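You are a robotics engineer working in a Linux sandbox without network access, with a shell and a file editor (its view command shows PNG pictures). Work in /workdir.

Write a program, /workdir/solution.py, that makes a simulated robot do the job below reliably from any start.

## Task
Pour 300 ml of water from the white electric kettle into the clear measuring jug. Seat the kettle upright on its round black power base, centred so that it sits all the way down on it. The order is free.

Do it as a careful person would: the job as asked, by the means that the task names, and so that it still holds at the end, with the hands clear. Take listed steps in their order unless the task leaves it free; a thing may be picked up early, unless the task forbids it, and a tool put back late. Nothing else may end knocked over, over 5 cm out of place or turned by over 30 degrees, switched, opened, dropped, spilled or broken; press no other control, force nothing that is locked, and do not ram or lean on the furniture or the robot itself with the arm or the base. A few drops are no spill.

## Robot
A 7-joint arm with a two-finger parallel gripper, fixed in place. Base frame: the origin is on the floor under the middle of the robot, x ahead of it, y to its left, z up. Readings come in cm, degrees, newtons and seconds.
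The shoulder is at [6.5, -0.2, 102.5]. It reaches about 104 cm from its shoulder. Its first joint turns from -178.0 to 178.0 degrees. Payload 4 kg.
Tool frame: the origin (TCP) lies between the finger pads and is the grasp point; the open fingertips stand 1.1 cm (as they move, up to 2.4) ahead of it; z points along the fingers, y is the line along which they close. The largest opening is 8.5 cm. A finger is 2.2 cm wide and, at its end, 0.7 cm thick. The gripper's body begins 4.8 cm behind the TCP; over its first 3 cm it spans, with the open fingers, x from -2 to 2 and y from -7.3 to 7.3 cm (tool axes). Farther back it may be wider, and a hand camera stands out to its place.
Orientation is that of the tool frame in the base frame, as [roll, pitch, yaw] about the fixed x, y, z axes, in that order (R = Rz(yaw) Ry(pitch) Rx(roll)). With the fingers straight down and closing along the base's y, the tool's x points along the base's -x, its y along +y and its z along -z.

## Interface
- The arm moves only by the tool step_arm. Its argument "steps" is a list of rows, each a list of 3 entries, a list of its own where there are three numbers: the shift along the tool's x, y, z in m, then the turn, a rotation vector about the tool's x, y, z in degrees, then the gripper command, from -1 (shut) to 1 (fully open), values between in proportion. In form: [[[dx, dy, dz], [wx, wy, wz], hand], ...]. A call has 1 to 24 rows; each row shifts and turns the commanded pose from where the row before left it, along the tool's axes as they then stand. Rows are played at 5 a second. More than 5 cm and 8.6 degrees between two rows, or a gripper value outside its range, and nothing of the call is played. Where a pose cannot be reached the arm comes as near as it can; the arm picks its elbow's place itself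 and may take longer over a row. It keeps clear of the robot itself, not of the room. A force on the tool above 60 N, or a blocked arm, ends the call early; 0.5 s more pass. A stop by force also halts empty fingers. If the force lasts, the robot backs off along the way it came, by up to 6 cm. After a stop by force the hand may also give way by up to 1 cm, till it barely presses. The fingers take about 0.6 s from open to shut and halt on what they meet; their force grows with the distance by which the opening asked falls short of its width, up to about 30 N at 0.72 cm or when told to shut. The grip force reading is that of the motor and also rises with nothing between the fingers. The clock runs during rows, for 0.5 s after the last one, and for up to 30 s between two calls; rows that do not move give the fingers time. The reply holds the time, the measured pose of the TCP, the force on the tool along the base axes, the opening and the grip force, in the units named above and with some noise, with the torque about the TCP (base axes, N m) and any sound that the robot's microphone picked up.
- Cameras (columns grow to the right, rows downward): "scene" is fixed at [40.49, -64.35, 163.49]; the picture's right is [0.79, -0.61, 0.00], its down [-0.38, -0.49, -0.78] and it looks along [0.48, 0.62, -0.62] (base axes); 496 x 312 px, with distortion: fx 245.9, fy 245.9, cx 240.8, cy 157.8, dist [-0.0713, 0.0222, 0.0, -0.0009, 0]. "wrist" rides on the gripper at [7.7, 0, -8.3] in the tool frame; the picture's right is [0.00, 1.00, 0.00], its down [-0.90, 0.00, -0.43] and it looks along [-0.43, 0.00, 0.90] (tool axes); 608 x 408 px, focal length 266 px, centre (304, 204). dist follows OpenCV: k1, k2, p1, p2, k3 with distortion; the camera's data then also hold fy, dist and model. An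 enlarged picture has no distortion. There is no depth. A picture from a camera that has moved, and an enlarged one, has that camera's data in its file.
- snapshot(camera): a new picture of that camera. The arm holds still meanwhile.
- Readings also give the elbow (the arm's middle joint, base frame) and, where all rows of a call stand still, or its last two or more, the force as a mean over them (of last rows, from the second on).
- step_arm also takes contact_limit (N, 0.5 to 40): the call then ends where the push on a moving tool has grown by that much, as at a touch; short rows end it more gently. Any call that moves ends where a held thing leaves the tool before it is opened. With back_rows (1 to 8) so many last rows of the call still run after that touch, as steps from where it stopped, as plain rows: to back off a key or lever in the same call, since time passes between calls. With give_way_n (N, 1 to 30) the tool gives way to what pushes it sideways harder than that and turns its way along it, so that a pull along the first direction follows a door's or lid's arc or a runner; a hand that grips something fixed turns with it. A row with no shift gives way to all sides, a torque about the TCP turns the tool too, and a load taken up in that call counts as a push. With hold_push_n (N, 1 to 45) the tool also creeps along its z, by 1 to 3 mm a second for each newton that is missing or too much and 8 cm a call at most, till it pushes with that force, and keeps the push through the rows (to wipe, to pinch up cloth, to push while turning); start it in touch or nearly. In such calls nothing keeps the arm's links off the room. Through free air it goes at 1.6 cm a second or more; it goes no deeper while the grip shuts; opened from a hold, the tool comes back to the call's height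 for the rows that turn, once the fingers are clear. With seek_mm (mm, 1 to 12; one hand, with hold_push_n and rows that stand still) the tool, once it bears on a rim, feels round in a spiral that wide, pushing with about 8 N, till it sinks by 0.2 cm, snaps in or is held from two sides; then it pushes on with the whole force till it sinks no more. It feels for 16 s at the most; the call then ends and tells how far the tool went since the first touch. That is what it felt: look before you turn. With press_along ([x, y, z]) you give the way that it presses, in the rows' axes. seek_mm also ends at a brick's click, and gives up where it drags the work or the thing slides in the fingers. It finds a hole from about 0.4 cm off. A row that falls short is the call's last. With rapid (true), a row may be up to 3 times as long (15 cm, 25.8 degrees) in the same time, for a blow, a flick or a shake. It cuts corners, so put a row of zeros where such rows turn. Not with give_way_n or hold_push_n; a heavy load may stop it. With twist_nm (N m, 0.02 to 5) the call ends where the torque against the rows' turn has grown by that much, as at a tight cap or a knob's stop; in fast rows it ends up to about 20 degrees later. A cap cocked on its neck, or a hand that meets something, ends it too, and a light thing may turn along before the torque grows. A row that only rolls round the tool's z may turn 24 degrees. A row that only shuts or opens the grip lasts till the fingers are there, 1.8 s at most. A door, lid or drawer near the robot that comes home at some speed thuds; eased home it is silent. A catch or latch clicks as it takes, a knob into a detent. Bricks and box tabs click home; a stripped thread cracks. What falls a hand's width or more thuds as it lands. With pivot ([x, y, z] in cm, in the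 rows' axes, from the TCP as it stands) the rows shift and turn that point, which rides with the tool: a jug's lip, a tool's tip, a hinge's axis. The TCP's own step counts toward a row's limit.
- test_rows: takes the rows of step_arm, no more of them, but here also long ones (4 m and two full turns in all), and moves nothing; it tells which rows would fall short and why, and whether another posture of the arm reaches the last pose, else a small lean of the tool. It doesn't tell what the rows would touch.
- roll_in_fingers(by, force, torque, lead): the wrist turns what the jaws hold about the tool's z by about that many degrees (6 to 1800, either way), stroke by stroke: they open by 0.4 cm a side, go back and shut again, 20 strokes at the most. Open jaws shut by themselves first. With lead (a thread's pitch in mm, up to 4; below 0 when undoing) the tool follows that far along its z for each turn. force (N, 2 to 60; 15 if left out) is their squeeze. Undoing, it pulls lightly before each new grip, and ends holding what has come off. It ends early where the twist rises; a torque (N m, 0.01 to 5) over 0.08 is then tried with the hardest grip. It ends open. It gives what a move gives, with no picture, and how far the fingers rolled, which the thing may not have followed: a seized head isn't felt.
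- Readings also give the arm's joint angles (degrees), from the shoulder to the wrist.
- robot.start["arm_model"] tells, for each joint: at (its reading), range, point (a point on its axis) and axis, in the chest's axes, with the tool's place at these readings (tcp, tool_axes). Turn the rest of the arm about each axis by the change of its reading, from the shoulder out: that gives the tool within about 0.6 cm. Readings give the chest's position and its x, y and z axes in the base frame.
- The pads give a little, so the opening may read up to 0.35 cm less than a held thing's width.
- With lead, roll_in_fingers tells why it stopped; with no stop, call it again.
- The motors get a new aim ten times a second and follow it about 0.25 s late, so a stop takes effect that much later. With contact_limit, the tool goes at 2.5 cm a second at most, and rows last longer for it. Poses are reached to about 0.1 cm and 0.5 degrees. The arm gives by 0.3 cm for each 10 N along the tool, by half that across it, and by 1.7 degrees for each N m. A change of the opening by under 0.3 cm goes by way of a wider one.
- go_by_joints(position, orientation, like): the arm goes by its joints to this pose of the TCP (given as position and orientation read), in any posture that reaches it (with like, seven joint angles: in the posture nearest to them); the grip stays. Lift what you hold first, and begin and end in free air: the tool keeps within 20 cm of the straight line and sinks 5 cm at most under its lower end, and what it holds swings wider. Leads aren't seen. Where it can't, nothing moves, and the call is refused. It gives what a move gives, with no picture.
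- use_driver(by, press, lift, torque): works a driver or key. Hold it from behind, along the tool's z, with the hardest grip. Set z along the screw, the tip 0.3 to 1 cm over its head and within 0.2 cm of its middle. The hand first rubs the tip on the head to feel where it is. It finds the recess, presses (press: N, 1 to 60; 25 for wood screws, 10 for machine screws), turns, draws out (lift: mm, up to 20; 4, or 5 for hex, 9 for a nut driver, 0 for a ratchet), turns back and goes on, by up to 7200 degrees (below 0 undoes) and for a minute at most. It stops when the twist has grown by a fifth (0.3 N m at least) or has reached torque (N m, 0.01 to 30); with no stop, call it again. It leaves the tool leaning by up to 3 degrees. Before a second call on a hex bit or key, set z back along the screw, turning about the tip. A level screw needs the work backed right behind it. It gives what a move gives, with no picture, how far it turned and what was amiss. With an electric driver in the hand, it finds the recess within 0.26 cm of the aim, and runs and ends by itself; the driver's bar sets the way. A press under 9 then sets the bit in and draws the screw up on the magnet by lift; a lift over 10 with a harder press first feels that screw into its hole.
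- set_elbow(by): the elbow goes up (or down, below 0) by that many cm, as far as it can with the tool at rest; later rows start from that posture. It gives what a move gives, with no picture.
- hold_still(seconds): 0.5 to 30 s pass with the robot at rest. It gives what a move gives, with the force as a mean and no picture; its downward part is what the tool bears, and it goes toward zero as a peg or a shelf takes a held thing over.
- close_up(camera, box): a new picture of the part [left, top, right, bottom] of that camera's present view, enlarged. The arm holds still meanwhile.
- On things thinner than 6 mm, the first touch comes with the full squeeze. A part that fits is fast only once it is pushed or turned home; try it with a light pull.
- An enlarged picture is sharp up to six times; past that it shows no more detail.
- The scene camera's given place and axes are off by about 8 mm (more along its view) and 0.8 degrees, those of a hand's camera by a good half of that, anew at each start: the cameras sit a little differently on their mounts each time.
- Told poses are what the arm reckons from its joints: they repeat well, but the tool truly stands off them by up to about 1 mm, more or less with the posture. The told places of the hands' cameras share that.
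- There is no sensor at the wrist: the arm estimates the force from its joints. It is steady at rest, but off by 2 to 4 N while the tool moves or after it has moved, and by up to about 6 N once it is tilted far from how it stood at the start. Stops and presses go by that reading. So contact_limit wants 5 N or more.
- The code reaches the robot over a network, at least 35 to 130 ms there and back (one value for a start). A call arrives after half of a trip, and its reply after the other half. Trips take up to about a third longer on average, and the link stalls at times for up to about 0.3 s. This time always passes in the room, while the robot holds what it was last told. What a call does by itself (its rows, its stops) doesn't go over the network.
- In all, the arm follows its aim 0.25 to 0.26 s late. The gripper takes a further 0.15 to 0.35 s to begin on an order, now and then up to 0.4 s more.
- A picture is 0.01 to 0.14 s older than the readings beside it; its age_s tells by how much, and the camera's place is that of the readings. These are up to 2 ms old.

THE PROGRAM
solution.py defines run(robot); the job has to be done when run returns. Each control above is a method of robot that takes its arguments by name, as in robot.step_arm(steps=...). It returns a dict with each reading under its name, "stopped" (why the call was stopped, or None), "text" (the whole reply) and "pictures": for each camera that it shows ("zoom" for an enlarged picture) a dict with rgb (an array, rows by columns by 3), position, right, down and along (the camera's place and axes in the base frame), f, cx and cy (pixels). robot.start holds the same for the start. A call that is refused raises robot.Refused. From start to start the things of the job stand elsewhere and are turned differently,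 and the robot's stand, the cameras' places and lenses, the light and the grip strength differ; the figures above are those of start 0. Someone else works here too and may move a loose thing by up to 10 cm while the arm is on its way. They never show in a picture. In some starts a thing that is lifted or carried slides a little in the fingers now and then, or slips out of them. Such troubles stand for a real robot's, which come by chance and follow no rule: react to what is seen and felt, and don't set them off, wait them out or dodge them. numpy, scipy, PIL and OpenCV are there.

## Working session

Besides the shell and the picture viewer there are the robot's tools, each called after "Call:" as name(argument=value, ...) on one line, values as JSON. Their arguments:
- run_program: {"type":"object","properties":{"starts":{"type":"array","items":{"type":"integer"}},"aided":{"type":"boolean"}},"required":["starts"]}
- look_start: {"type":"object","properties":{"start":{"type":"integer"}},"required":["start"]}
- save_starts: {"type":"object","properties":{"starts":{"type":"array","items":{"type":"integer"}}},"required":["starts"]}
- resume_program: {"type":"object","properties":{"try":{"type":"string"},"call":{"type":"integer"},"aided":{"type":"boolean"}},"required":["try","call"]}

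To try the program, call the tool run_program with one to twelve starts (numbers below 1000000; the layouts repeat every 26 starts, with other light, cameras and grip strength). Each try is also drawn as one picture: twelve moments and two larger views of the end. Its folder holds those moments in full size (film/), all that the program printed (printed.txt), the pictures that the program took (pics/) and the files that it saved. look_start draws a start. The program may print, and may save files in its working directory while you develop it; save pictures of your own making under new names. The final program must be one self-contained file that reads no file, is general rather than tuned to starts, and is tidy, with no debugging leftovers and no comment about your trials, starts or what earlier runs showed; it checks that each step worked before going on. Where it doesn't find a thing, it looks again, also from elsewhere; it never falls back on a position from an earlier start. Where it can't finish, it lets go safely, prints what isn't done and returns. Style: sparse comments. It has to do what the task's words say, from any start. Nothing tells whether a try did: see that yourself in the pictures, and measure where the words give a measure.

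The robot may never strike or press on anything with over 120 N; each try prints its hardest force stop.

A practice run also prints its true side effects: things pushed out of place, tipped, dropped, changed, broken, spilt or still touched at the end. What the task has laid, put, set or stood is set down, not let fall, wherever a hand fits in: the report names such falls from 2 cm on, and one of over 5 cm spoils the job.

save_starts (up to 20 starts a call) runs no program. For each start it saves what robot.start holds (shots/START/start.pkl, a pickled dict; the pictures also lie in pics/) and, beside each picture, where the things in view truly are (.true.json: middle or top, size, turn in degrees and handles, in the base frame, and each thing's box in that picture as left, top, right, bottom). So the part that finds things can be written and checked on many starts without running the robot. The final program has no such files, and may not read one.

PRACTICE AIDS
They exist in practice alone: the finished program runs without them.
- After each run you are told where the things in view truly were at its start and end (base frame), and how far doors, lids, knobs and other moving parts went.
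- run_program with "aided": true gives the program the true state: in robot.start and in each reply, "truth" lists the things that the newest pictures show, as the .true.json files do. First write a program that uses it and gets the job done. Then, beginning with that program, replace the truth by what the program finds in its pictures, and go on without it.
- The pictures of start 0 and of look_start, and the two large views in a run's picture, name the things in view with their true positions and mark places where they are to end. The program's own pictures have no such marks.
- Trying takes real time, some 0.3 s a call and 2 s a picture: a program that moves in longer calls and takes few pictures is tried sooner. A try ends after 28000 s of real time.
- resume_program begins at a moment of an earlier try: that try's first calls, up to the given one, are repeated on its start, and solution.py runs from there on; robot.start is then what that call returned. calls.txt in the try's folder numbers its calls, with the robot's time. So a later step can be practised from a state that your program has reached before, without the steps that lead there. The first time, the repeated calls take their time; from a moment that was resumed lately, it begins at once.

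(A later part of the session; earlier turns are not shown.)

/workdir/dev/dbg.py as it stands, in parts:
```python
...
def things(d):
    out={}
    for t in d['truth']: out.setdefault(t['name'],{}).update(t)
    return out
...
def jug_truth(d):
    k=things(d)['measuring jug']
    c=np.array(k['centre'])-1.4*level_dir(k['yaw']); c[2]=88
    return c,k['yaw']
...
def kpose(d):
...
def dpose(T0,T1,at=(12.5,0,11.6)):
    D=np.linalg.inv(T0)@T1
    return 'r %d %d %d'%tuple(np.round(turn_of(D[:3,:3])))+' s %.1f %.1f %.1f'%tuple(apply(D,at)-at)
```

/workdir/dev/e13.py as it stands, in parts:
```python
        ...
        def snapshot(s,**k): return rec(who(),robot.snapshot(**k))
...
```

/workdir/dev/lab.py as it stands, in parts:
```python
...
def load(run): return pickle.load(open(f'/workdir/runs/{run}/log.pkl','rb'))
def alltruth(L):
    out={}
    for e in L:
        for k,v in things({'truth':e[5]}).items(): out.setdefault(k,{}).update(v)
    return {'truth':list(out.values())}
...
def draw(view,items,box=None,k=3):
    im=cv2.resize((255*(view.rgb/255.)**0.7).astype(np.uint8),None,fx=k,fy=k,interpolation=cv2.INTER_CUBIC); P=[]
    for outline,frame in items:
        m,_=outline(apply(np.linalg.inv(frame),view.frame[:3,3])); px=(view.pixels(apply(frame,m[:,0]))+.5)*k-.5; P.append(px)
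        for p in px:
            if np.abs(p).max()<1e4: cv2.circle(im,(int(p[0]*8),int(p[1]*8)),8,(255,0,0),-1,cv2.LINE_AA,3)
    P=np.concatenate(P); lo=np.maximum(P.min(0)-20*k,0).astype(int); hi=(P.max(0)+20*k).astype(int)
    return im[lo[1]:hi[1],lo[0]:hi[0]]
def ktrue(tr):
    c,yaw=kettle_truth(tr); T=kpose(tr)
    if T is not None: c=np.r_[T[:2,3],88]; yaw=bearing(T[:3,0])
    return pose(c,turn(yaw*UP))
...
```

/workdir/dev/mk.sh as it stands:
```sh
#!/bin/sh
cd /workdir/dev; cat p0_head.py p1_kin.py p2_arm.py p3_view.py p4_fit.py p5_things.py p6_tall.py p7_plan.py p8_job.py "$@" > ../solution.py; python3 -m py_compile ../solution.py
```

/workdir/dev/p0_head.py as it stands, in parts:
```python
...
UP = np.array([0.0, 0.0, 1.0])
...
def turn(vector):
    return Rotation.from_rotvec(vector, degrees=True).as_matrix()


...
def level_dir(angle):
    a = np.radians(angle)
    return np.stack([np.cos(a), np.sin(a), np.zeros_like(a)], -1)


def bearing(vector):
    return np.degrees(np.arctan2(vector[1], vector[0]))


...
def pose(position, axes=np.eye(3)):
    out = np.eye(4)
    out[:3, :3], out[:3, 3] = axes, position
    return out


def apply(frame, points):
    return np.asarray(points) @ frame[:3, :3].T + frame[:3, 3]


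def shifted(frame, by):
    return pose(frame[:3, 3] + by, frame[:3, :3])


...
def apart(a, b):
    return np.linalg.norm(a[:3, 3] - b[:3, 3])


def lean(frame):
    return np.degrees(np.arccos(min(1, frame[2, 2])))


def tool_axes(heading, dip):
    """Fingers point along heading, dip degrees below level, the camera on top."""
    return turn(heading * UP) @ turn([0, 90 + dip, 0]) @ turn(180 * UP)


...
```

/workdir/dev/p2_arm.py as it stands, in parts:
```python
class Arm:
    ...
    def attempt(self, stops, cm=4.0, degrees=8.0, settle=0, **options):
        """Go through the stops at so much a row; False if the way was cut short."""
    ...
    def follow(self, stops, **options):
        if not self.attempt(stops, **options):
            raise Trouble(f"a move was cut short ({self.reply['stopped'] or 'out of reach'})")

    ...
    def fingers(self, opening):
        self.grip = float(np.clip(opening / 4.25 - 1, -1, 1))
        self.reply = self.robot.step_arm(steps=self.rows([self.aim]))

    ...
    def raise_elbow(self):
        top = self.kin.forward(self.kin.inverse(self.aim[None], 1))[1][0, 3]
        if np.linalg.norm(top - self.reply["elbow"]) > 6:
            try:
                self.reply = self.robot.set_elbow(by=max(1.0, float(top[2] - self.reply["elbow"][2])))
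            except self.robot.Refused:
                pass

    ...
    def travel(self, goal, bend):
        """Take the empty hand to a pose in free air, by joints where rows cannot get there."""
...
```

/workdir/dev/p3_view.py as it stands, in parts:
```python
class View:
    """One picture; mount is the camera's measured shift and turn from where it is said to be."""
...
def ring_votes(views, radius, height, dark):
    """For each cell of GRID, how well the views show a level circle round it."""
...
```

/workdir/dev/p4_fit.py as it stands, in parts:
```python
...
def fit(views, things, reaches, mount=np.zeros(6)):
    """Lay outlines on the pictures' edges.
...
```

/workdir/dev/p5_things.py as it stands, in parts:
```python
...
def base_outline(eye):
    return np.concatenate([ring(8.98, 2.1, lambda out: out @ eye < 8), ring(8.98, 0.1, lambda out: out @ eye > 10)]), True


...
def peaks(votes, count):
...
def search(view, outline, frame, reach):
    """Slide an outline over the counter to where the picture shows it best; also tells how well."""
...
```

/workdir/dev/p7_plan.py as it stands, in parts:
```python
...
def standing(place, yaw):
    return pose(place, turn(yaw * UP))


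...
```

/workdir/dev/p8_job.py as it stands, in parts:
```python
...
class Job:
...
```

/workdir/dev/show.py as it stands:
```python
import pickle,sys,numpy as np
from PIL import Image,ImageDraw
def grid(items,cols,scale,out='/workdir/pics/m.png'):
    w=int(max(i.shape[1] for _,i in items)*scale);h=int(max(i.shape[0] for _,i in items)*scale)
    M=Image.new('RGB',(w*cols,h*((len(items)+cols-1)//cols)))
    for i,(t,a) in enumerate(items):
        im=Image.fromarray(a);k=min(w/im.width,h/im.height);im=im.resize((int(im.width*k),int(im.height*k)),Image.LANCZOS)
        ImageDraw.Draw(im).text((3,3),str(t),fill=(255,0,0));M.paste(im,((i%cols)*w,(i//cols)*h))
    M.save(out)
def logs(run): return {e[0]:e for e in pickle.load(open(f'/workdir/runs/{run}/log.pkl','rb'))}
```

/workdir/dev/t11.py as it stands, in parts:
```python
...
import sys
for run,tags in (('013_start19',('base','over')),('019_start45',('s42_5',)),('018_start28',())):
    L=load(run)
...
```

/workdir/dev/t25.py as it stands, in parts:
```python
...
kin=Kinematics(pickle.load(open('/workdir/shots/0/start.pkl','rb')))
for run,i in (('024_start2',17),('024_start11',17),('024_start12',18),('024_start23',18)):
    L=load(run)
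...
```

View /workdir/pics/m.png

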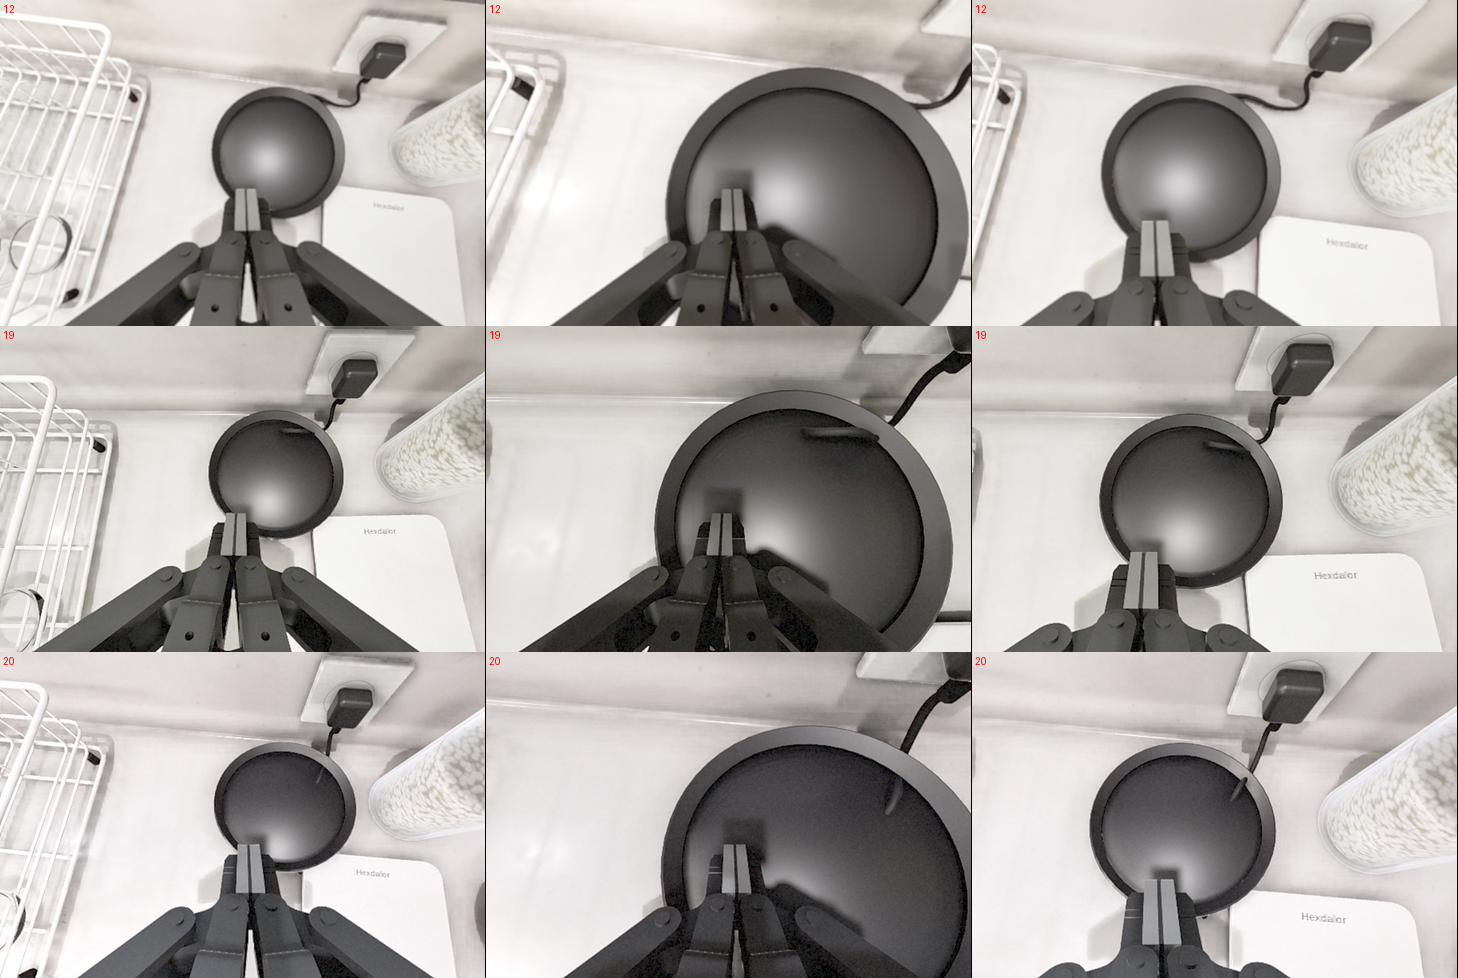

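```bash
cd /workdir/dev; cat > e15.py <<'E'

def note(*a,**k): pass
def run(robot):
    J=Job(robot); A=J.arm; b=np.array(things(robot.start)['kettle base']['top']); out=[]
    a0=bearing(b-A.kin.shoulder)
    def see(tag):
        f=robot.hold_still(seconds=.5)['mean force']; r=robot.snapshot(camera='wrist'); t=things(r); k=t['kettle base']; out.append(r['pictures']['wrist'])
        print(tag,np.round(A.reply['position'],1),np.round(f),k['top'],k['yaw'],k.get('tilt'),t.get('kettle base cord',{}).get('corners'))
    ax=tool_axes(a0,50); spot=b+[1,-2,0]; X=np.array([1.,0,0])
    A.fingers(0)
    A.travel(pose(spot+16*UP-8*level_dir(a0),ax),1); A.raise_elbow()
    A.follow([pose(spot+5*UP,ax)],cm=2)
    A.attempt([pose(spot-.5*UP,ax)],cm=.3,contact_limit=6); A.follow([shifted(A.aim,.25*UP)]); see('touch')
    for i in range(6):
        A.attempt([shifted(A.aim,.8*X)],cm=.4); see('push')
    A.follow([shifted(A.aim,-2*X),shifted(A.aim,4*UP-2*X),pose(spot+16*UP-8*level_dir(a0),ax)],cm=2); robot.hold_still(seconds=2); see('end')
    pickle.dump(out,open('z.pkl','wb'))
E
./mk.sh dbg.py e15.py
```

```text
(no output)
```

Call:
run_program(starts=[19], aided=true)

```text
start 19: the program ran to its end; ended at 36 s after 31 calls; force stops 0; side effects: none; picture: runs/034_start19/film.png
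truly, at the start (base frame, cm): electric kettle middle [34.4, 22.3, 97.8], turned -90.0 degrees; measuring jug middle [31.8, -7.6, 95.2], turned 162.0 degrees; kettle base top [82.7, 0.8, 90.0], turned -114.0 degrees; dish cloth middle [40.9, -26.3, 89.4], its own corners [[38.8, -22.6, 88.1], [35.0, -28.3, 88.1], [48.1, -33.5, 88.1], [50.4, -14.9, 88.1]], 30% lying open; kitchen scale tare button middle [57.5, -18.6, 89.9], slid to -0.0 (shut 0.0, open 0.2); kettle lid middle [34.5, 25.1, 107.9], turned to -0.0 degrees (shut 0.0, open 82.0)
truly, at the end (base frame, cm): electric kettle middle [34.4, 22.3, 97.8], turned -90.0 degrees; measuring jug middle [31.8, -7.6, 95.2], turned 162.0 degrees; kettle base top [83.8, 0.5, 90.0], turned -111.0 degrees; kettle base plug middle [91.9, -7.0, 97.5], turned -90.0 degrees; kettle base middle [83.8, 0.5, 89.4], turned -111.0 degrees; lid middle [84.0, -19.0, 104.7], turned -90.0 degrees; kettle base cord middle [90.5, -4.7, 90.3]; lunch box middle [97.4, 0.0, 110.4], turned -93.0 degrees; kitchen scale middle [65.9, -12.8, 88.9], turned -88.0 degrees; glass storage jar middle [84.0, -19.0, 96.2], turned -90.0 degrees; lunch box lid middle [97.1, 0.0, 115.0], turned to -0.0 degrees (shut 0.0, open 105.0); kitchen scale tare button middle [57.5, -18.6, 89.9], slid to -0.0 (shut 0.0, open 0.2); cereal bowl middle [97.4, -22.0, 111.7], turned -90.0 degrees; teacup middle [97.4, 21.0, 111.4], turned -60.0 degrees; teapot lid middle [69.4, -32.5, 100.9], turned 0.0 degrees; teapot middle [69.0, -32.5, 93.9], turned 0.0 degrees
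truly, parts that move: kitchen scale tare button slides from 0 (shut) to 2 (open) mm: -0 at the start, -0 to -0 on the way, -0 at the end; kettle lid turns from 0 (shut) to 82 (open) degrees: -0 at the start, -0 to -0 on the way, -0 at the end; lunch box lid turns from 0 (shut) to 105 (open) degrees: -0 at the start, -0 to -0 on the way, -0 at the end
touch [83.6 -1.  92.8] [0. 1. 2.] [82.8, 0.5, 90.0] -117.0 3 [[90.7, -7.5, 90.4], [89.2, -0.5, 89.7], [88.3, -0.7, 90.8], [88.7, -6.4, 89.8]]
push [84.4 -1.1 92.8] [-1.  1.  2.] [82.8, 0.5, 90.0] -117.0 3 [[90.7, -7.5, 90.4], [89.2, -0.5, 89.7], [88.3, -0.7, 90.8], [88.7, -6.4, 89.8]]
push [85.3 -1.1 92.8] [-2.  0.  2.] [82.8, 0.5, 90.0] -117.0 3 [[90.8, -7.5, 90.4], [89.7, -0.9, 89.1], [88.3, -0.8, 90.8], [88.7, -6.4, 89.8]]
push [86.  -1.1 92.8] [-2.  1.  1.] [83.0, 0.4, 90.0] -118.0 3 [[90.8, -7.6, 90.4], [89.9, -1.0, 89.1], [88.4, -0.9, 90.8], [88.8, -6.6, 89.7]]
push [86.8 -1.1 92.8] [-2.  0.  2.] [83.8, 0.3, 90.0] -118.0 2 [[90.8, -7.7, 89.7], [90.6, -1.1, 89.1], [89.4, -0.7, 90.3], [89.1, -6.3, 90.0]]
push [87.5 -1.2 92.9] [-6.  1.  3.] [84.1, 0.2, 90.0] -118.0 2 [[91.0, -1.1, 89.1], [89.8, -0.8, 90.3], [89.4, -6.4, 89.9], [90.9, -7.7, 89.7]]
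push [88.6 -1.2 93.6] [-2.  1.  7.] [84.0, 1.2, 89.9] -106.0 2 [[91.3, -6.7, 90.3], [91.2, 0.4, 89.0], [90.5, 0.6, 90.4], [90.9, -7.0, 94.4]]
end [ 75.7  -1.1 105.9] [0. 2. 2.] [83.8, 0.5, 90.0] -111.0 2 [[91.0, -7.6, 89.6], [90.8, -0.8, 89.0], [90.2, -0.6, 90.4], [90.8, -7.5, 88.9]]
```

```bash
cd /workdir/dev; cat t33.py; cat t29.py; tail -32 p5_things.py; grep -n "filter1d" p*.py
```

```text
exec(open('lab.py').read()); import sys,os
for d in sorted(sum((glob.glob(f'../runs/{r}*') for r in sys.argv[1:]),[])):
    if not os.path.exists(d+'/log.pkl'): continue
    L=load(d.split('/')[-1]); S=[e for e in L if e[0].startswith('survey')]
    if len(S)<11: continue
    tr=alltruth(L[:13]); J,_=jug_truth(tr); B=np.array(things(tr)['kettle base']['top']); T=ktrue(tr)
    views=[View(e[1]) for e in S[:11]]
    base=peaks(ring_votes(views, 8.95, 89.7, True), 1)[0][0]; out=[]
    th=[(kettle_outline,shifted(T,[.3,.3,0]),[1,1,0,0,0,5]),(base_outline,pose(base),[1,1,.3,3,3,0])]
    (K,B1),sh,m=fit(views,th,(1.5,.8,.4,.3),np.repeat([.3,.25],3)); lean=np.degrees(np.arccos(B1[2,2]))
    views=[View(e[1]) for e in S[:11]]; th[1]=(base_outline,pose(base),[1,1,0,0,0,0]); (K,B2),sh2,m=fit(views,th,(1.5,.8,.4,.3),np.repeat([.3,.25],3))
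    votes = ring_votes(views, 5.9, 102.5, False) + cv2.dilate(ring_votes(views, 4.7, 88.2, False), np.ones((3, 3)))
    P=[p for p in peaks(votes,12) if np.linalg.norm(p[0]-[T[:3,3],base],axis=1).min()>12][:3]
    for p,v in P:
        (j,),(s,),_=fit(views,[(jug_outline,pose(p),[1,1,0,0,0,0])],(.8,.4)); out.append('%.2f/%.2f'%(v,s)+('*%.1f'%np.linalg.norm(j[:3,3]-J) if np.linalg.norm(p-J)<3 else ''))
    print(d[8:],'free',apply(B1,[0,0,1.7])-B,'%.1f %.2f'%(lean,sh[1]),'flat',(apply(B2,[0,0,1.7])-B)[:2],'%.2f'%sh2[1],*out)
exec(open('lab.py').read()); import sys
for run in sys.argv[1:]:
  for d in sorted(glob.glob(f'../runs/{run}*')):
    r=d.split('/')[-1]
    try: L=load(r); job=pickle.load(open(d+'/job.pkl','rb'))
    except: continue
    S=[e for e in L if e[0].startswith(('see_held/seat','withdraw/set_down/seat'))][:6]
    if len(S)<6: continue
    B=np.array(things(alltruth(L[:13]))['kettle base']['top']); Ks=[kpose({'truth':e[5]}) for e in S]; R=Ks[-1][:3,:3] if Ks[-1] is not None else Ks[-2][:3,:3]
    f=lambda K:'-' if K is None else '%s r%s'%((K[:3,3]-B)@R,np.round(turn_of(R.T@K[:3,:3])))
    print(r,'side',job['side'],'base err',((apply(job['base'],[0,0,1.7])-B)@R),'over',f(Ks[1]),'down',f(Ks[2]),'end',f(Ks[-1]),[l.split('slip')[1] for l in open(d+'/notes.txt') if 'slip' in l][:1])
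    slope = (columns + 1j * rows) / np.hypot(np.hypot(rows, columns), 0.1 * flat + 2 if dark else 0.6)
    shifts = np.mgrid[-reach:reach:0.3, -reach:reach:0.3, 0:1].reshape(3, -1).T
    pixels = view.pixels(points + shifts[:, None])
    seen = view.shows(pixels)
    met = (view.sample(slope.real, pixels) + 1j * view.sample(slope.imag, pixels)) / normal
    scores = (seen * np.real(met if dark else met ** 2)).sum(1) / np.maximum(seen.sum(1), 0.7 * len(points))
    return shifted(frame, shifts[scores.argmax()]), scores.max()


LEVELS = np.arange(1.2, 9, 0.03)


def wall_steps(view, jug):
    """For each level, how much less red light there is just inside the jug's far and near walls than outside."""
    red = cv2.GaussianBlur(np.log(view.rgb[..., 0] + 8.0), (0, 0), 0.8)
    toward = bearing(apply(np.linalg.inv(jug), view.frame[:3, 3]))
    out, heights = level_dir(toward + np.r_[120:241:2, -60:61:2]), LEVELS[:, None, None]
    outside, inside = (view.pixels(apply(jug, (4.7 + 0.072 * heights + by) * out + heights * UP)) for by in (0.1, -0.1))
    return cv2.blur(view.sample(red, outside) - view.sample(red, inside), (3, 1)) * view.shows(outside)


def water_in(steps):
    """The ml up to the water's edge, or None, and by how much ripples part its far and near sides."""
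    far, near = np.tanh(steps / 0.025).reshape(len(LEVELS), 2, -1).mean(2).clip(0).T
    far, near = (gaussian_filter1d(side, 2) for side in (far, near))
    parted = LEVELS[:, None] - LEVELS
    scores = np.sqrt(np.outer(far, near)) * np.exp(-((parted - 0.2) / 1.2) ** 4)
    best = np.unravel_index(scores.argmax(), scores.shape)
    level = LEVELS[list(best)].mean()
    water = np.pi * (4.73 + 0.036 * (level + 0.5)) ** 2 * (level - 0.5)
    other = scores[np.abs(LEVELS - level) > 0.7].max()
    return water, parted[best], scores.max(), other
p0_head.py:8:from scipy.ndimage import gaussian_filter1d
p5_things.py:88:    far, near = (gaussian_filter1d(side, 2) for side in (far, near))
```

```bash
cd /workdir/dev; cat > t46.py <<'E'
exec(open('lab.py').read()); import sys,os
for r in ['019_start38','019_start45','019_start46','024_start12','031_start19','031_start20','031_start14','031_start16','031_start22','031_start25','024_start6','024_start9']:
    L=load(r); S=[e for e in L if e[0].startswith('survey')][:11] or L[2:13]
    tr=alltruth(L[:13]); B=np.array(things(tr)['kettle base']['top']); T=ktrue(tr)
    views=[View(e[1]) for e in S]
    base=peaks(ring_votes(views, 8.95, 89.7, True), 1)[0][0]; t0=time.time()
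    (K,),sh,m=fit(views,[(kettle_outline,shifted(T,[.3,.3,0]),[1,1,0,0,0,5])],(1.5,.8,.4,.3),np.repeat([.3,.25],3))
    o=[]
    for ax in [0*UP]+[7*level_dir(a) for a in (0.,90.,180.,270.)]:
        f0=pose(base+1.1*ax.any()*UP,turn(ax)); 
        (F,),(s,),_=fit(views,[(base_outline,f0,[1,1,.5,3,3,0])],(1.5,.8,.4,.3,.3))
        o.append((s,F))
    s,F=max(o,key=lambda e:e[0])
    print(r,'shares',np.array([e[0] for e in o]),'leans',np.array([lean(e[1]) for e in o]).round(1),'best',apply(F,[0,0,1.7])-B,'%.0f'%bearing(F[:3,2]),'true z',B[2],'%.1fs'%(time.time()-t0))
E
python3 t46.py
```

```text
019_start38 shares [0.84 0.84 0.85 0.85 0.85] leans [10.4 10.4 10.4 10.4 10.4] best [-0.37 -0.06  0.41] 171 true z 91.0 1.1s
019_start45 shares [0.77 0.78 0.78 0.78 0.78] leans [3.8 3.8 3.9 3.8 3.9] best [0.04 0.3  0.18] 127 true z 90.0 1.0s
019_start46 shares [0.65 0.65 0.65 0.64 0.65] leans [4.4 4.5 4.4 4.5 4.7] best [-0.24 -0.18 -0.24] 120 true z 90.6 1.1s
024_start12 shares [0.83 0.82 0.83 0.83 0.84] leans [9.3 9.3 9.3 9.2 9.3] best [-0.28 -0.05  0.12] 172 true z 91.0 1.0s
031_start19 shares [0.82 0.82 0.81 0.82 0.82] leans [3.4 3.4 3.5 3.5 3.4] best [-0.05  0.    0.05] 127 true z 90.0 1.1s
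031_start20 shares [0.66 0.64 0.65 0.64 0.64] leans [0.5 3.8 3.4 4.  4.1] best [-0.29 -0.27 -0.71] 108 true z 90.6 1.1s
031_start14 shares [0.98 0.98 0.98 0.98 0.98] leans [0.4 0.4 0.4 0.4 0.4] best [-0.24 -0.06 -0.09] 163 true z 89.7 0.9s
031_start16 shares [0.96 0.95 0.95 0.95 0.96] leans [0.6 0.6 0.6 0.6 0.6] best [-0.18 -0.23  0.18] 62 true z 89.7 0.9s
031_start22 shares [0.98 0.98 0.98 0.98 0.98] leans [0.2 0.2 0.2 0.2 0.2] best [-0.05 -0.09  0.05] 64 true z 89.7 0.8s
031_start25 shares [0.97 0.97 0.97 0.97 0.97] leans [1.4 1.4 1.4 1.4 1.4] best [ 0.02 -0.16 -0.04] 165 true z 89.7 0.9s
024_start6 shares [0.86 0.86 0.86 0.86 0.86] leans [0.6 0.7 0.6 0.7 0.6] best [ 0.61 -0.19 -0.43] 106 true z 89.7 0.8s
024_start9 shares [0.98 0.98 0.98 0.98 0.98] leans [0.3 0.3 0.3 0.3 0.3] best [-0.21 -0.02  0.11] -119 true z 89.7 0.8s
```

```bash
cd /workdir/dev; cat > t47.py <<'E'
exec(open('lab.py').read()); import sys,os
it=[]
for r in ['031_start20','031_start19','024_start12']:
    L=load(r); S=[e for e in L if e[0].startswith('survey')][:11]
    tr=alltruth(L[:13]); B=np.array(things(tr)['kettle base']['top']); T=ktrue(tr)
    views=[View(e[1]) for e in S]
    base=peaks(ring_votes(views, 8.95, 89.7, True), 1)[0][0]
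    (K,),sh,m=fit(views,[(kettle_outline,shifted(T,[.3,.3,0]),[1,1,0,0,0,5])],(1.5,.8,.4,.3),np.repeat([.3,.25],3))
    (F,),(s,),_=fit(views,[(base_outline,pose(base+1.1*UP,turn([0,7,0])),[1,1,.5,3,3,0])],(1.5,.8,.4,.3,.3))
    for i in (2,3,8,9): it.append((r[4:]+' %d'%i,draw(views[i],[(lambda e:(base_outline(e)[0][::2],0),F)],k=4)))
grid(it,4,.8)
E
python3 t47.py
```

```text
(no output)
```

View /workdir/pics/m.png

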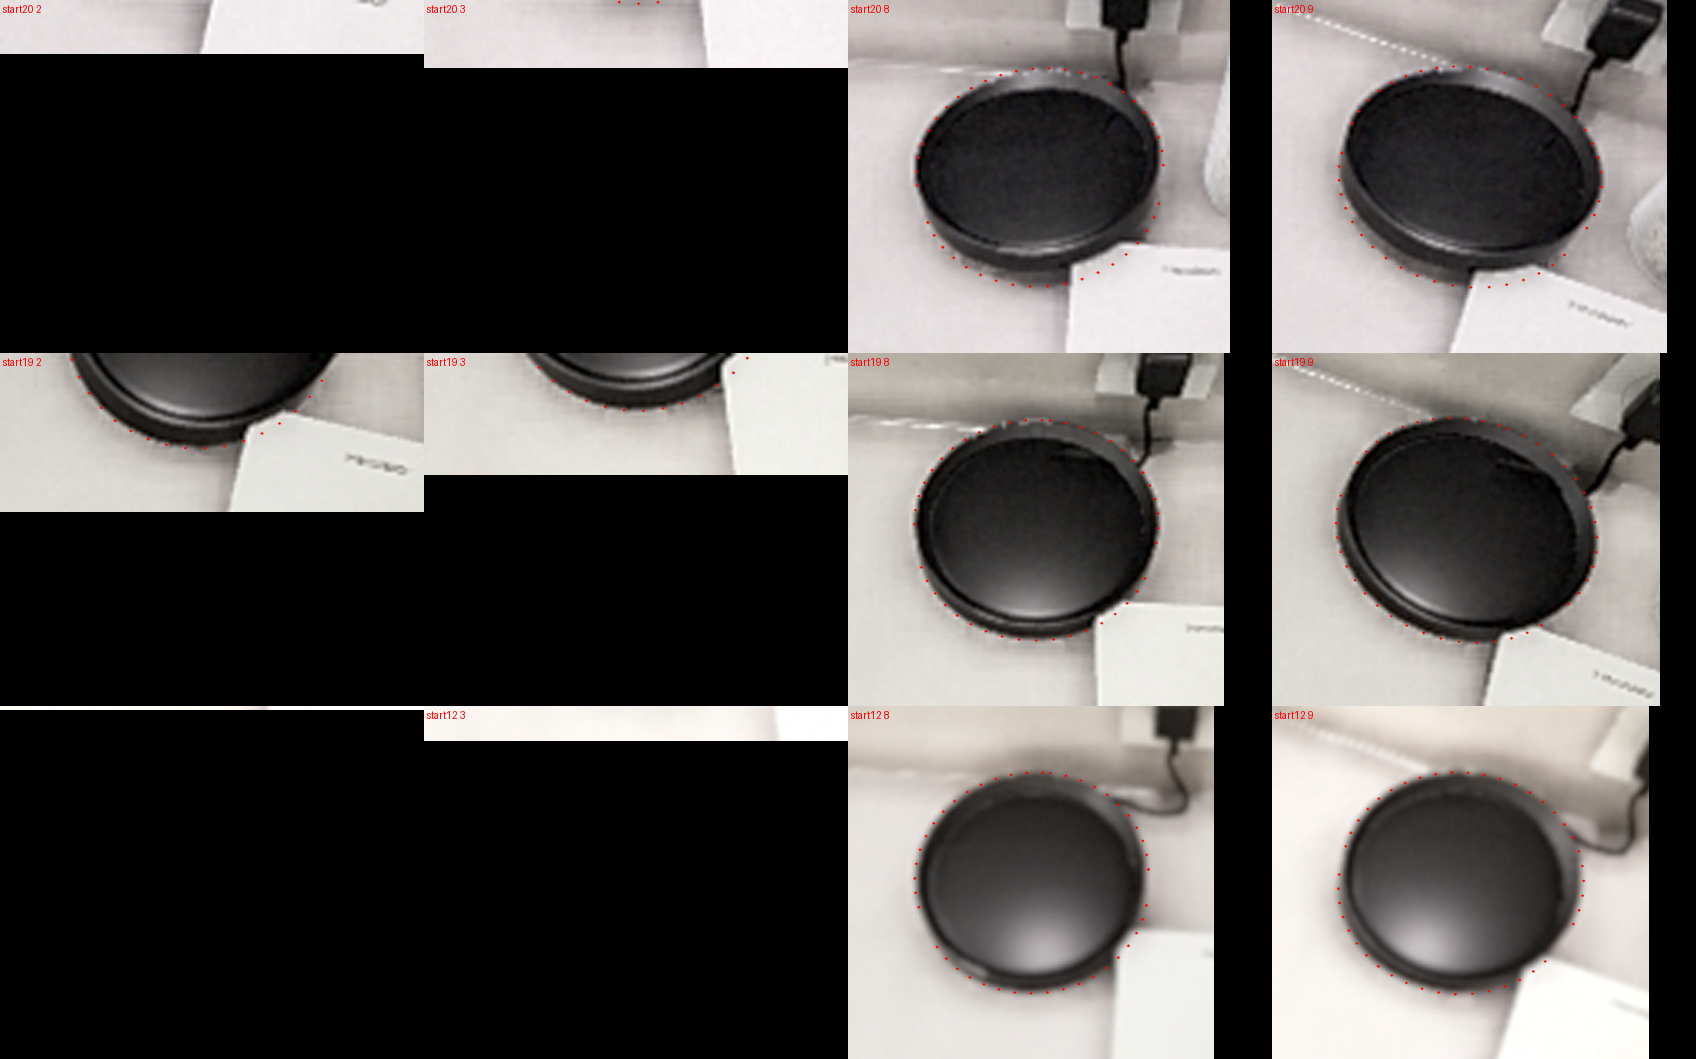

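```bash
cd /workdir/dev; cat > t48.py <<'E'
exec(open('lab.py').read()); import sys,os
C=[]
for r in ['031_start20','031_start19','024_start12','031_start14','031_start22']:
    L=load(r); job=pickle.load(open(f'../runs/{r}/job.pkl','rb'))
    ids=[i for i,e in enumerate(L) if e[0].startswith('withdraw/set_down/seat')]
    groups=np.split(ids,np.flatnonzero(np.diff(ids)>1)+1)
    for g in groups[:2]:
        T=[kpose({'truth':L[i][5]}) for i in g]; T=[t for t in T if t is not None][-1]
        C.append((r,[L[i][1] for i in g],job['wrist_mount'],T))
rng=np.random.default_rng(0)
for name,re,sp,sl in (('old',(1.5,.8,.4,.3),[1,1,.5,3,3,5],slice(1,None)),('wide',(3,2,1.2,.8,.4,.3),[1,1,.7,5,5,5],slice(1,None)),('far',(3,2,1.2,.8,.4,.3),[1,1,.7,5,5,5],slice(2,None))):
    print(name); rng=np.random.default_rng(0)
    for r,P,m,T in C:
        o=[]
        for k in range(4):
            V=[View(p,True,m) for p in P][sl]
            g=standing(T[:3,3]+rng.normal(0,.6,3),bearing(T[:3,0])+rng.normal(0,3))
            (F,),(s,),_=fit(V,[(kettle_outline,g,sp)],re); o.append('%.2f %s'%(s,dpose(T,F,(0,0,0))))
        print('  ',r[4:],len(P),'lean %.1f'%lean(T),' | '.join(o))
E
python3 t48.py
```

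```text
old
   start20 5 lean 4.3 0.91 r 0 0 0 s -0.0 0.1 0.2 | 0.91 r 0 0 0 s -0.0 0.1 0.2 | 0.91 r 0 0 0 s -0.0 0.1 0.2 | 0.32 r 0 7 0 s -0.6 -1.7 -0.3
   start19 5 lean 8.4 0.55 r -6 -1 -2 s 0.2 -0.2 0.1 | 0.86 r 1 0 0 s 0.0 0.2 0.1 | 0.86 r 1 0 0 s 0.0 0.2 0.1 | 0.85 r 1 0 0 s 0.0 0.2 0.1
   start19 5 lean 8.2 0.84 r 1 0 0 s 0.0 0.2 0.1 | 0.63 r -4 0 -1 s 0.1 -0.1 0.1 | 0.67 r 0 0 0 s 0.0 0.1 0.0 | 0.36 r -7 -3 4 s 0.5 -0.4 0.7
   start12 4 lean 5.5 0.90 r 0 0 1 s 0.1 0.0 0.2 | 0.89 r 0 0 1 s 0.1 0.0 0.2 | 0.90 r 0 0 1 s 0.1 0.0 0.2 | 0.73 r 0 0 1 s 0.1 0.0 0.2
   start12 4 lean 2.3 0.89 r 1 0 1 s 0.0 0.1 0.2 | 0.90 r 1 0 1 s 0.0 0.1 0.2 | 0.89 r 1 0 1 s 0.0 0.1 0.2 | 0.89 r 1 0 1 s 0.0 0.1 0.2
   start14 5 lean 0.0 0.86 r 1 1 0 s -0.1 0.1 0.1 | 0.86 r 1 1 0 s -0.1 0.1 0.1 | 0.86 r 1 1 0 s -0.1 0.1 0.1 | 0.86 r 1 1 0 s -0.1 0.1 0.1
   start22 5 lean 0.1 0.84 r 1 0 0 s -0.1 0.3 0.1 | 0.84 r 1 0 0 s -0.1 0.3 0.1 | 0.83 r 1 0 0 s -0.1 0.3 0.1 | 0.84 r 1 0 0 s -0.1 0.3 0.2
wide
   start20 5 lean 4.3 0.91 r 0 0 0 s -0.0 0.1 0.2 | 0.91 r 0 0 0 s -0.0 0.1 0.2 | 0.91 r 0 0 0 s -0.0 0.1 0.2 | 0.91 r 0 0 0 s -0.0 0.1 0.2
   start19 5 lean 8.4 0.85 r 1 0 0 s 0.0 0.2 0.1 | 0.85 r 1 0 0 s 0.0 0.2 0.1 | 0.85 r 1 0 0 s 0.0 0.2 0.1 | 0.86 r 1 0 0 s 0.0 0.2 0.1
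   start19 5 lean 8.2 0.89 r 1 0 0 s 0.0 0.2 0.1 | 0.89 r 1 0 0 s 0.0 0.2 0.1 | 0.89 r 1 0 0 s 0.0 0.2 0.1 | 0.89 r 1 0 0 s 0.0 0.2 0.1
   start12 4 lean 5.5 0.90 r 0 0 1 s 0.1 0.0 0.2 | 0.89 r 0 0 1 s 0.1 0.0 0.2 | 0.90 r 0 0 1 s 0.1 0.0 0.2 | 0.90 r 0 0 1 s 0.1 0.0 0.2
   start12 4 lean 2.3 0.90 r 1 0 1 s 0.0 0.1 0.2 | 0.89 r 1 0 1 s 0.0 0.1 0.2 | 0.90 r 1 0 1 s 0.0 0.1 0.2 | 0.89 r 1 0 1 s 0.0 0.1 0.2
   start14 5 lean 0.0 0.86 r 1 1 0 s -0.1 0.1 0.1 | 0.86 r 1 1 0 s -0.1 0.1 0.1 | 0.86 r 1 1 0 s -0.1 0.1 0.1 | 0.86 r 1 1 0 s -0.1 0.1 0.1
   start22 5 lean 0.1 0.84 r 1 0 0 s -0.1 0.3 0.1 | 0.84 r 1 0 0 s -0.1 0.3 0.1 | 0.84 r 1 0 0 s -0.1 0.3 0.1 | 0.84 r 1 0 0 s -0.1 0.3 0.1
far
   start20 5 lean 4.3 0.89 r 0 0 0 s -0.0 0.1 0.2 | 0.89 r 0 0 0 s -0.0 0.1 0.2 | 0.89 r 0 0 0 s -0.0 0.1 0.2 | 0.88 r 0 0 0 s -0.0 0.1 0.2
   start19 5 lean 8.4 0.56 r -8 -2 -2 s 0.3 -0.4 0.1 | 0.85 r 1 0 0 s 0.0 0.1 0.1 | 0.85 r 1 0 0 s 0.0 0.1 0.1 | 0.84 r 1 0 0 s 0.0 0.1 0.1
   start19 5 lean 8.2 0.67 r -8 -1 -2 s 0.2 -0.4 0.2 | 0.66 r -8 -1 -2 s 0.2 -0.4 0.2 | 0.67 r -8 -1 -2 s 0.2 -0.4 0.2 | 0.67 r -8 -1 -2 s 0.2 -0.4 0.2
   start12 4 lean 5.5 0.89 r 0 0 1 s 0.0 0.0 0.2 | 0.88 r 0 0 1 s 0.0 0.0 0.2 | 0.89 r 0 0 1 s 0.0 0.0 0.2 | 0.89 r 0 0 1 s 0.0 0.0 0.2
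   start12 4 lean 2.3 0.88 r 1 0 1 s 0.0 0.1 0.2 | 0.88 r 1 0 1 s 0.0 0.1 0.2 | 0.88 r 1 0 1 s 0.0 0.1 0.2 | 0.88 r 1 0 1 s 0.0 0.1 0.2
   start14 5 lean 0.0 0.84 r 1 1 0 s -0.1 0.1 0.1 | 0.84 r 1 1 0 s -0.1 0.1 0.1 | 0.83 r 1 1 0 s -0.1 0.1 0.1 | 0.84 r 1 1 0 s -0.1 0.1 0.1
   start22 5 lean 0.1 0.82 r 1 0 0 s -0.1 0.3 0.1 | 0.82 r 1 0 0 s -0.1 0.3 0.1 | 0.81 r 1 0 0 s -0.1 0.3 0.1 | 0.82 r 1 0 0 s -0.1 0.3 0.1
```

```bash
cd /workdir/dev; cat > t49.py <<'E'
exec(open('lab.py').read()); import sys,os
for d in sorted(glob.glob('../runs/031_*'))+sorted(glob.glob('../runs/024_*')):
    r=d.split('/')[-1]; L=load(r); job=pickle.load(open(d+'/job.pkl','rb')); o=[]
    S=[e for e in L if e[0].startswith('survey')][:11]; tr=alltruth(L[:13]); J,_=jug_truth(tr)
    views=[View(e[1],True,job['wrist_mount']) for e in S]
    votes = ring_votes(views, 5.9, 102.5, False) + cv2.dilate(ring_votes(views, 4.7, 88.2, False), np.ones((3, 3)))
    P=[p for p in peaks(votes,14) if np.linalg.norm(p[0]-[ktrue(tr)[:3,3],job['base'][:3,3]],axis=1).min()>12][:3]
    for p,v in P:
        (j,),(s,),_=fit(views,[(jug_outline,pose(p),[1,1,0,0,0,0])],(.8,.4)); o.append('%.2f'%(v+s)+('*%.1f'%np.linalg.norm(j[:3,3]-J) if np.linalg.norm(p-J)<3 else ''))
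    W=[e for e in L if e[0].startswith('Z') and 'come_to' in e[0]][:1]
    for e in W:
        v=View(e[1],False,job['scene_mount']); j,s=search(v,jug_outline,pose(job['jug']),13); o.append('wide %.2f %.1f'%(s,apart(j,pose(job['jug']))))
        o.append('false %.2f'%max(search(v,jug_outline,pose(job['jug']+[a,b,0]),3.5)[1] for a in(-7,0,7) for b in(-7,0,7) if a or b))
    C=[e for e in L if e[0].startswith('Z') and 'pour' in e[0]][-1:]
    for e in C:
        v=View(e[1],False,job['scene_mount']); o.append('close %.2f'%search(v,jug_outline,pose(job['jug']),1.5)[1])
        o.append('off3 %.2f'%max(search(v,jug_outline,pose(job['jug']+3*level_dir(a)),1.5)[1] for a in np.arange(0.,360,45)))
    print(r[4:],*o,'w',sorted(set(round(e[6],1) for e in L if e[0].startswith('see_held'))))
E
python3 t49.py
```

```text
start14 1.62*0.3 1.11 1.06 wide 0.72 0.2 false 0.30 close 0.63 off3 0.49 w [8.3]
start15 1.41*0.1 1.01 1.08 wide 0.66 0.1 false 0.38 close 0.63 off3 0.42 w [8.3]
start16 1.87*0.3 1.15 1.05 wide 0.61 0.4 false 0.30 close 0.53 off3 0.30 w [8.3, 8.4]
start17 1.60*0.2 1.15 1.10 wide 0.83 0.2 false 0.46 close 0.81 off3 0.35 w [8.3]
start18 1.59*0.2 1.01 1.09 wide 0.82 0.4 false 0.34 close 0.77 off3 0.32 w [8.4, 8.5]
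start19 1.54*0.1 1.14 0.88 wide 0.67 0.2 false 0.35 close 0.72 off3 0.49 w [8.3, 8.4, 8.5]
start20 1.68*0.1 1.05 1.17 wide 0.75 0.8 false 0.30 close 0.72 off3 0.49 w [8.2, 8.3]
start21 1.50*0.5 1.18 1.05 wide 0.71 0.3 false 0.36 close 0.69 off3 0.37 w [8.4]
start22 1.73*0.1 1.15 1.18 wide 0.70 0.4 false 0.34 close 0.71 off3 0.35 w [8.0, 8.2, 8.4]
start24 1.62*0.1 1.08 1.02 wide 0.69 0.4 false 0.36 close 0.71 off3 0.47 w [8.3, 8.4]
start25 1.55*0.1 1.06 1.02 wide 0.74 0.1 false 0.36 close 0.71 off3 0.43 w [8.3, 8.4]
start5 1.72*0.2 1.14 1.04 wide 0.72 0.2 false 0.31 close 0.70 off3 0.47 w [8.2, 8.3]
start10 1.73*0.1 1.09 0.99 w []
start11 1.54*0.3 1.09 1.04 w []
start12 1.61*0.3 1.18 1.00 wide 0.64 0.4 false 0.27 close 0.57 off3 0.38 w [8.3, 8.4]
start13 1.69*0.2 1.11 1.06 wide 0.56 0.4 false 0.34 close 0.52 off3 0.39 w [8.4]
start2 1.58*0.3 1.10 1.09 w []
start23 1.55*0.1 0.93 0.93 w []
start3 1.53*0.2 0.98 1.13 w []
start5 1.69*0.1 1.14 1.04 wide 0.73 0.2 false 0.32 close 0.81 off3 0.42 w [8.2, 8.3, 8.4, 8.5]
start6 1.32*0.2 1.02 0.92 wide 0.79 0.5 false 0.30 close 0.75 off3 0.44 w [8.3, 8.4]
start7 1.44*0.2 1.18 1.05 w []
start8 1.54*0.2 1.14 1.07 w []
start9 1.69*0.2 1.07 1.01 wide 0.81 0.2 false 0.29 close 0.82 off3 0.46 w [8.3]
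```

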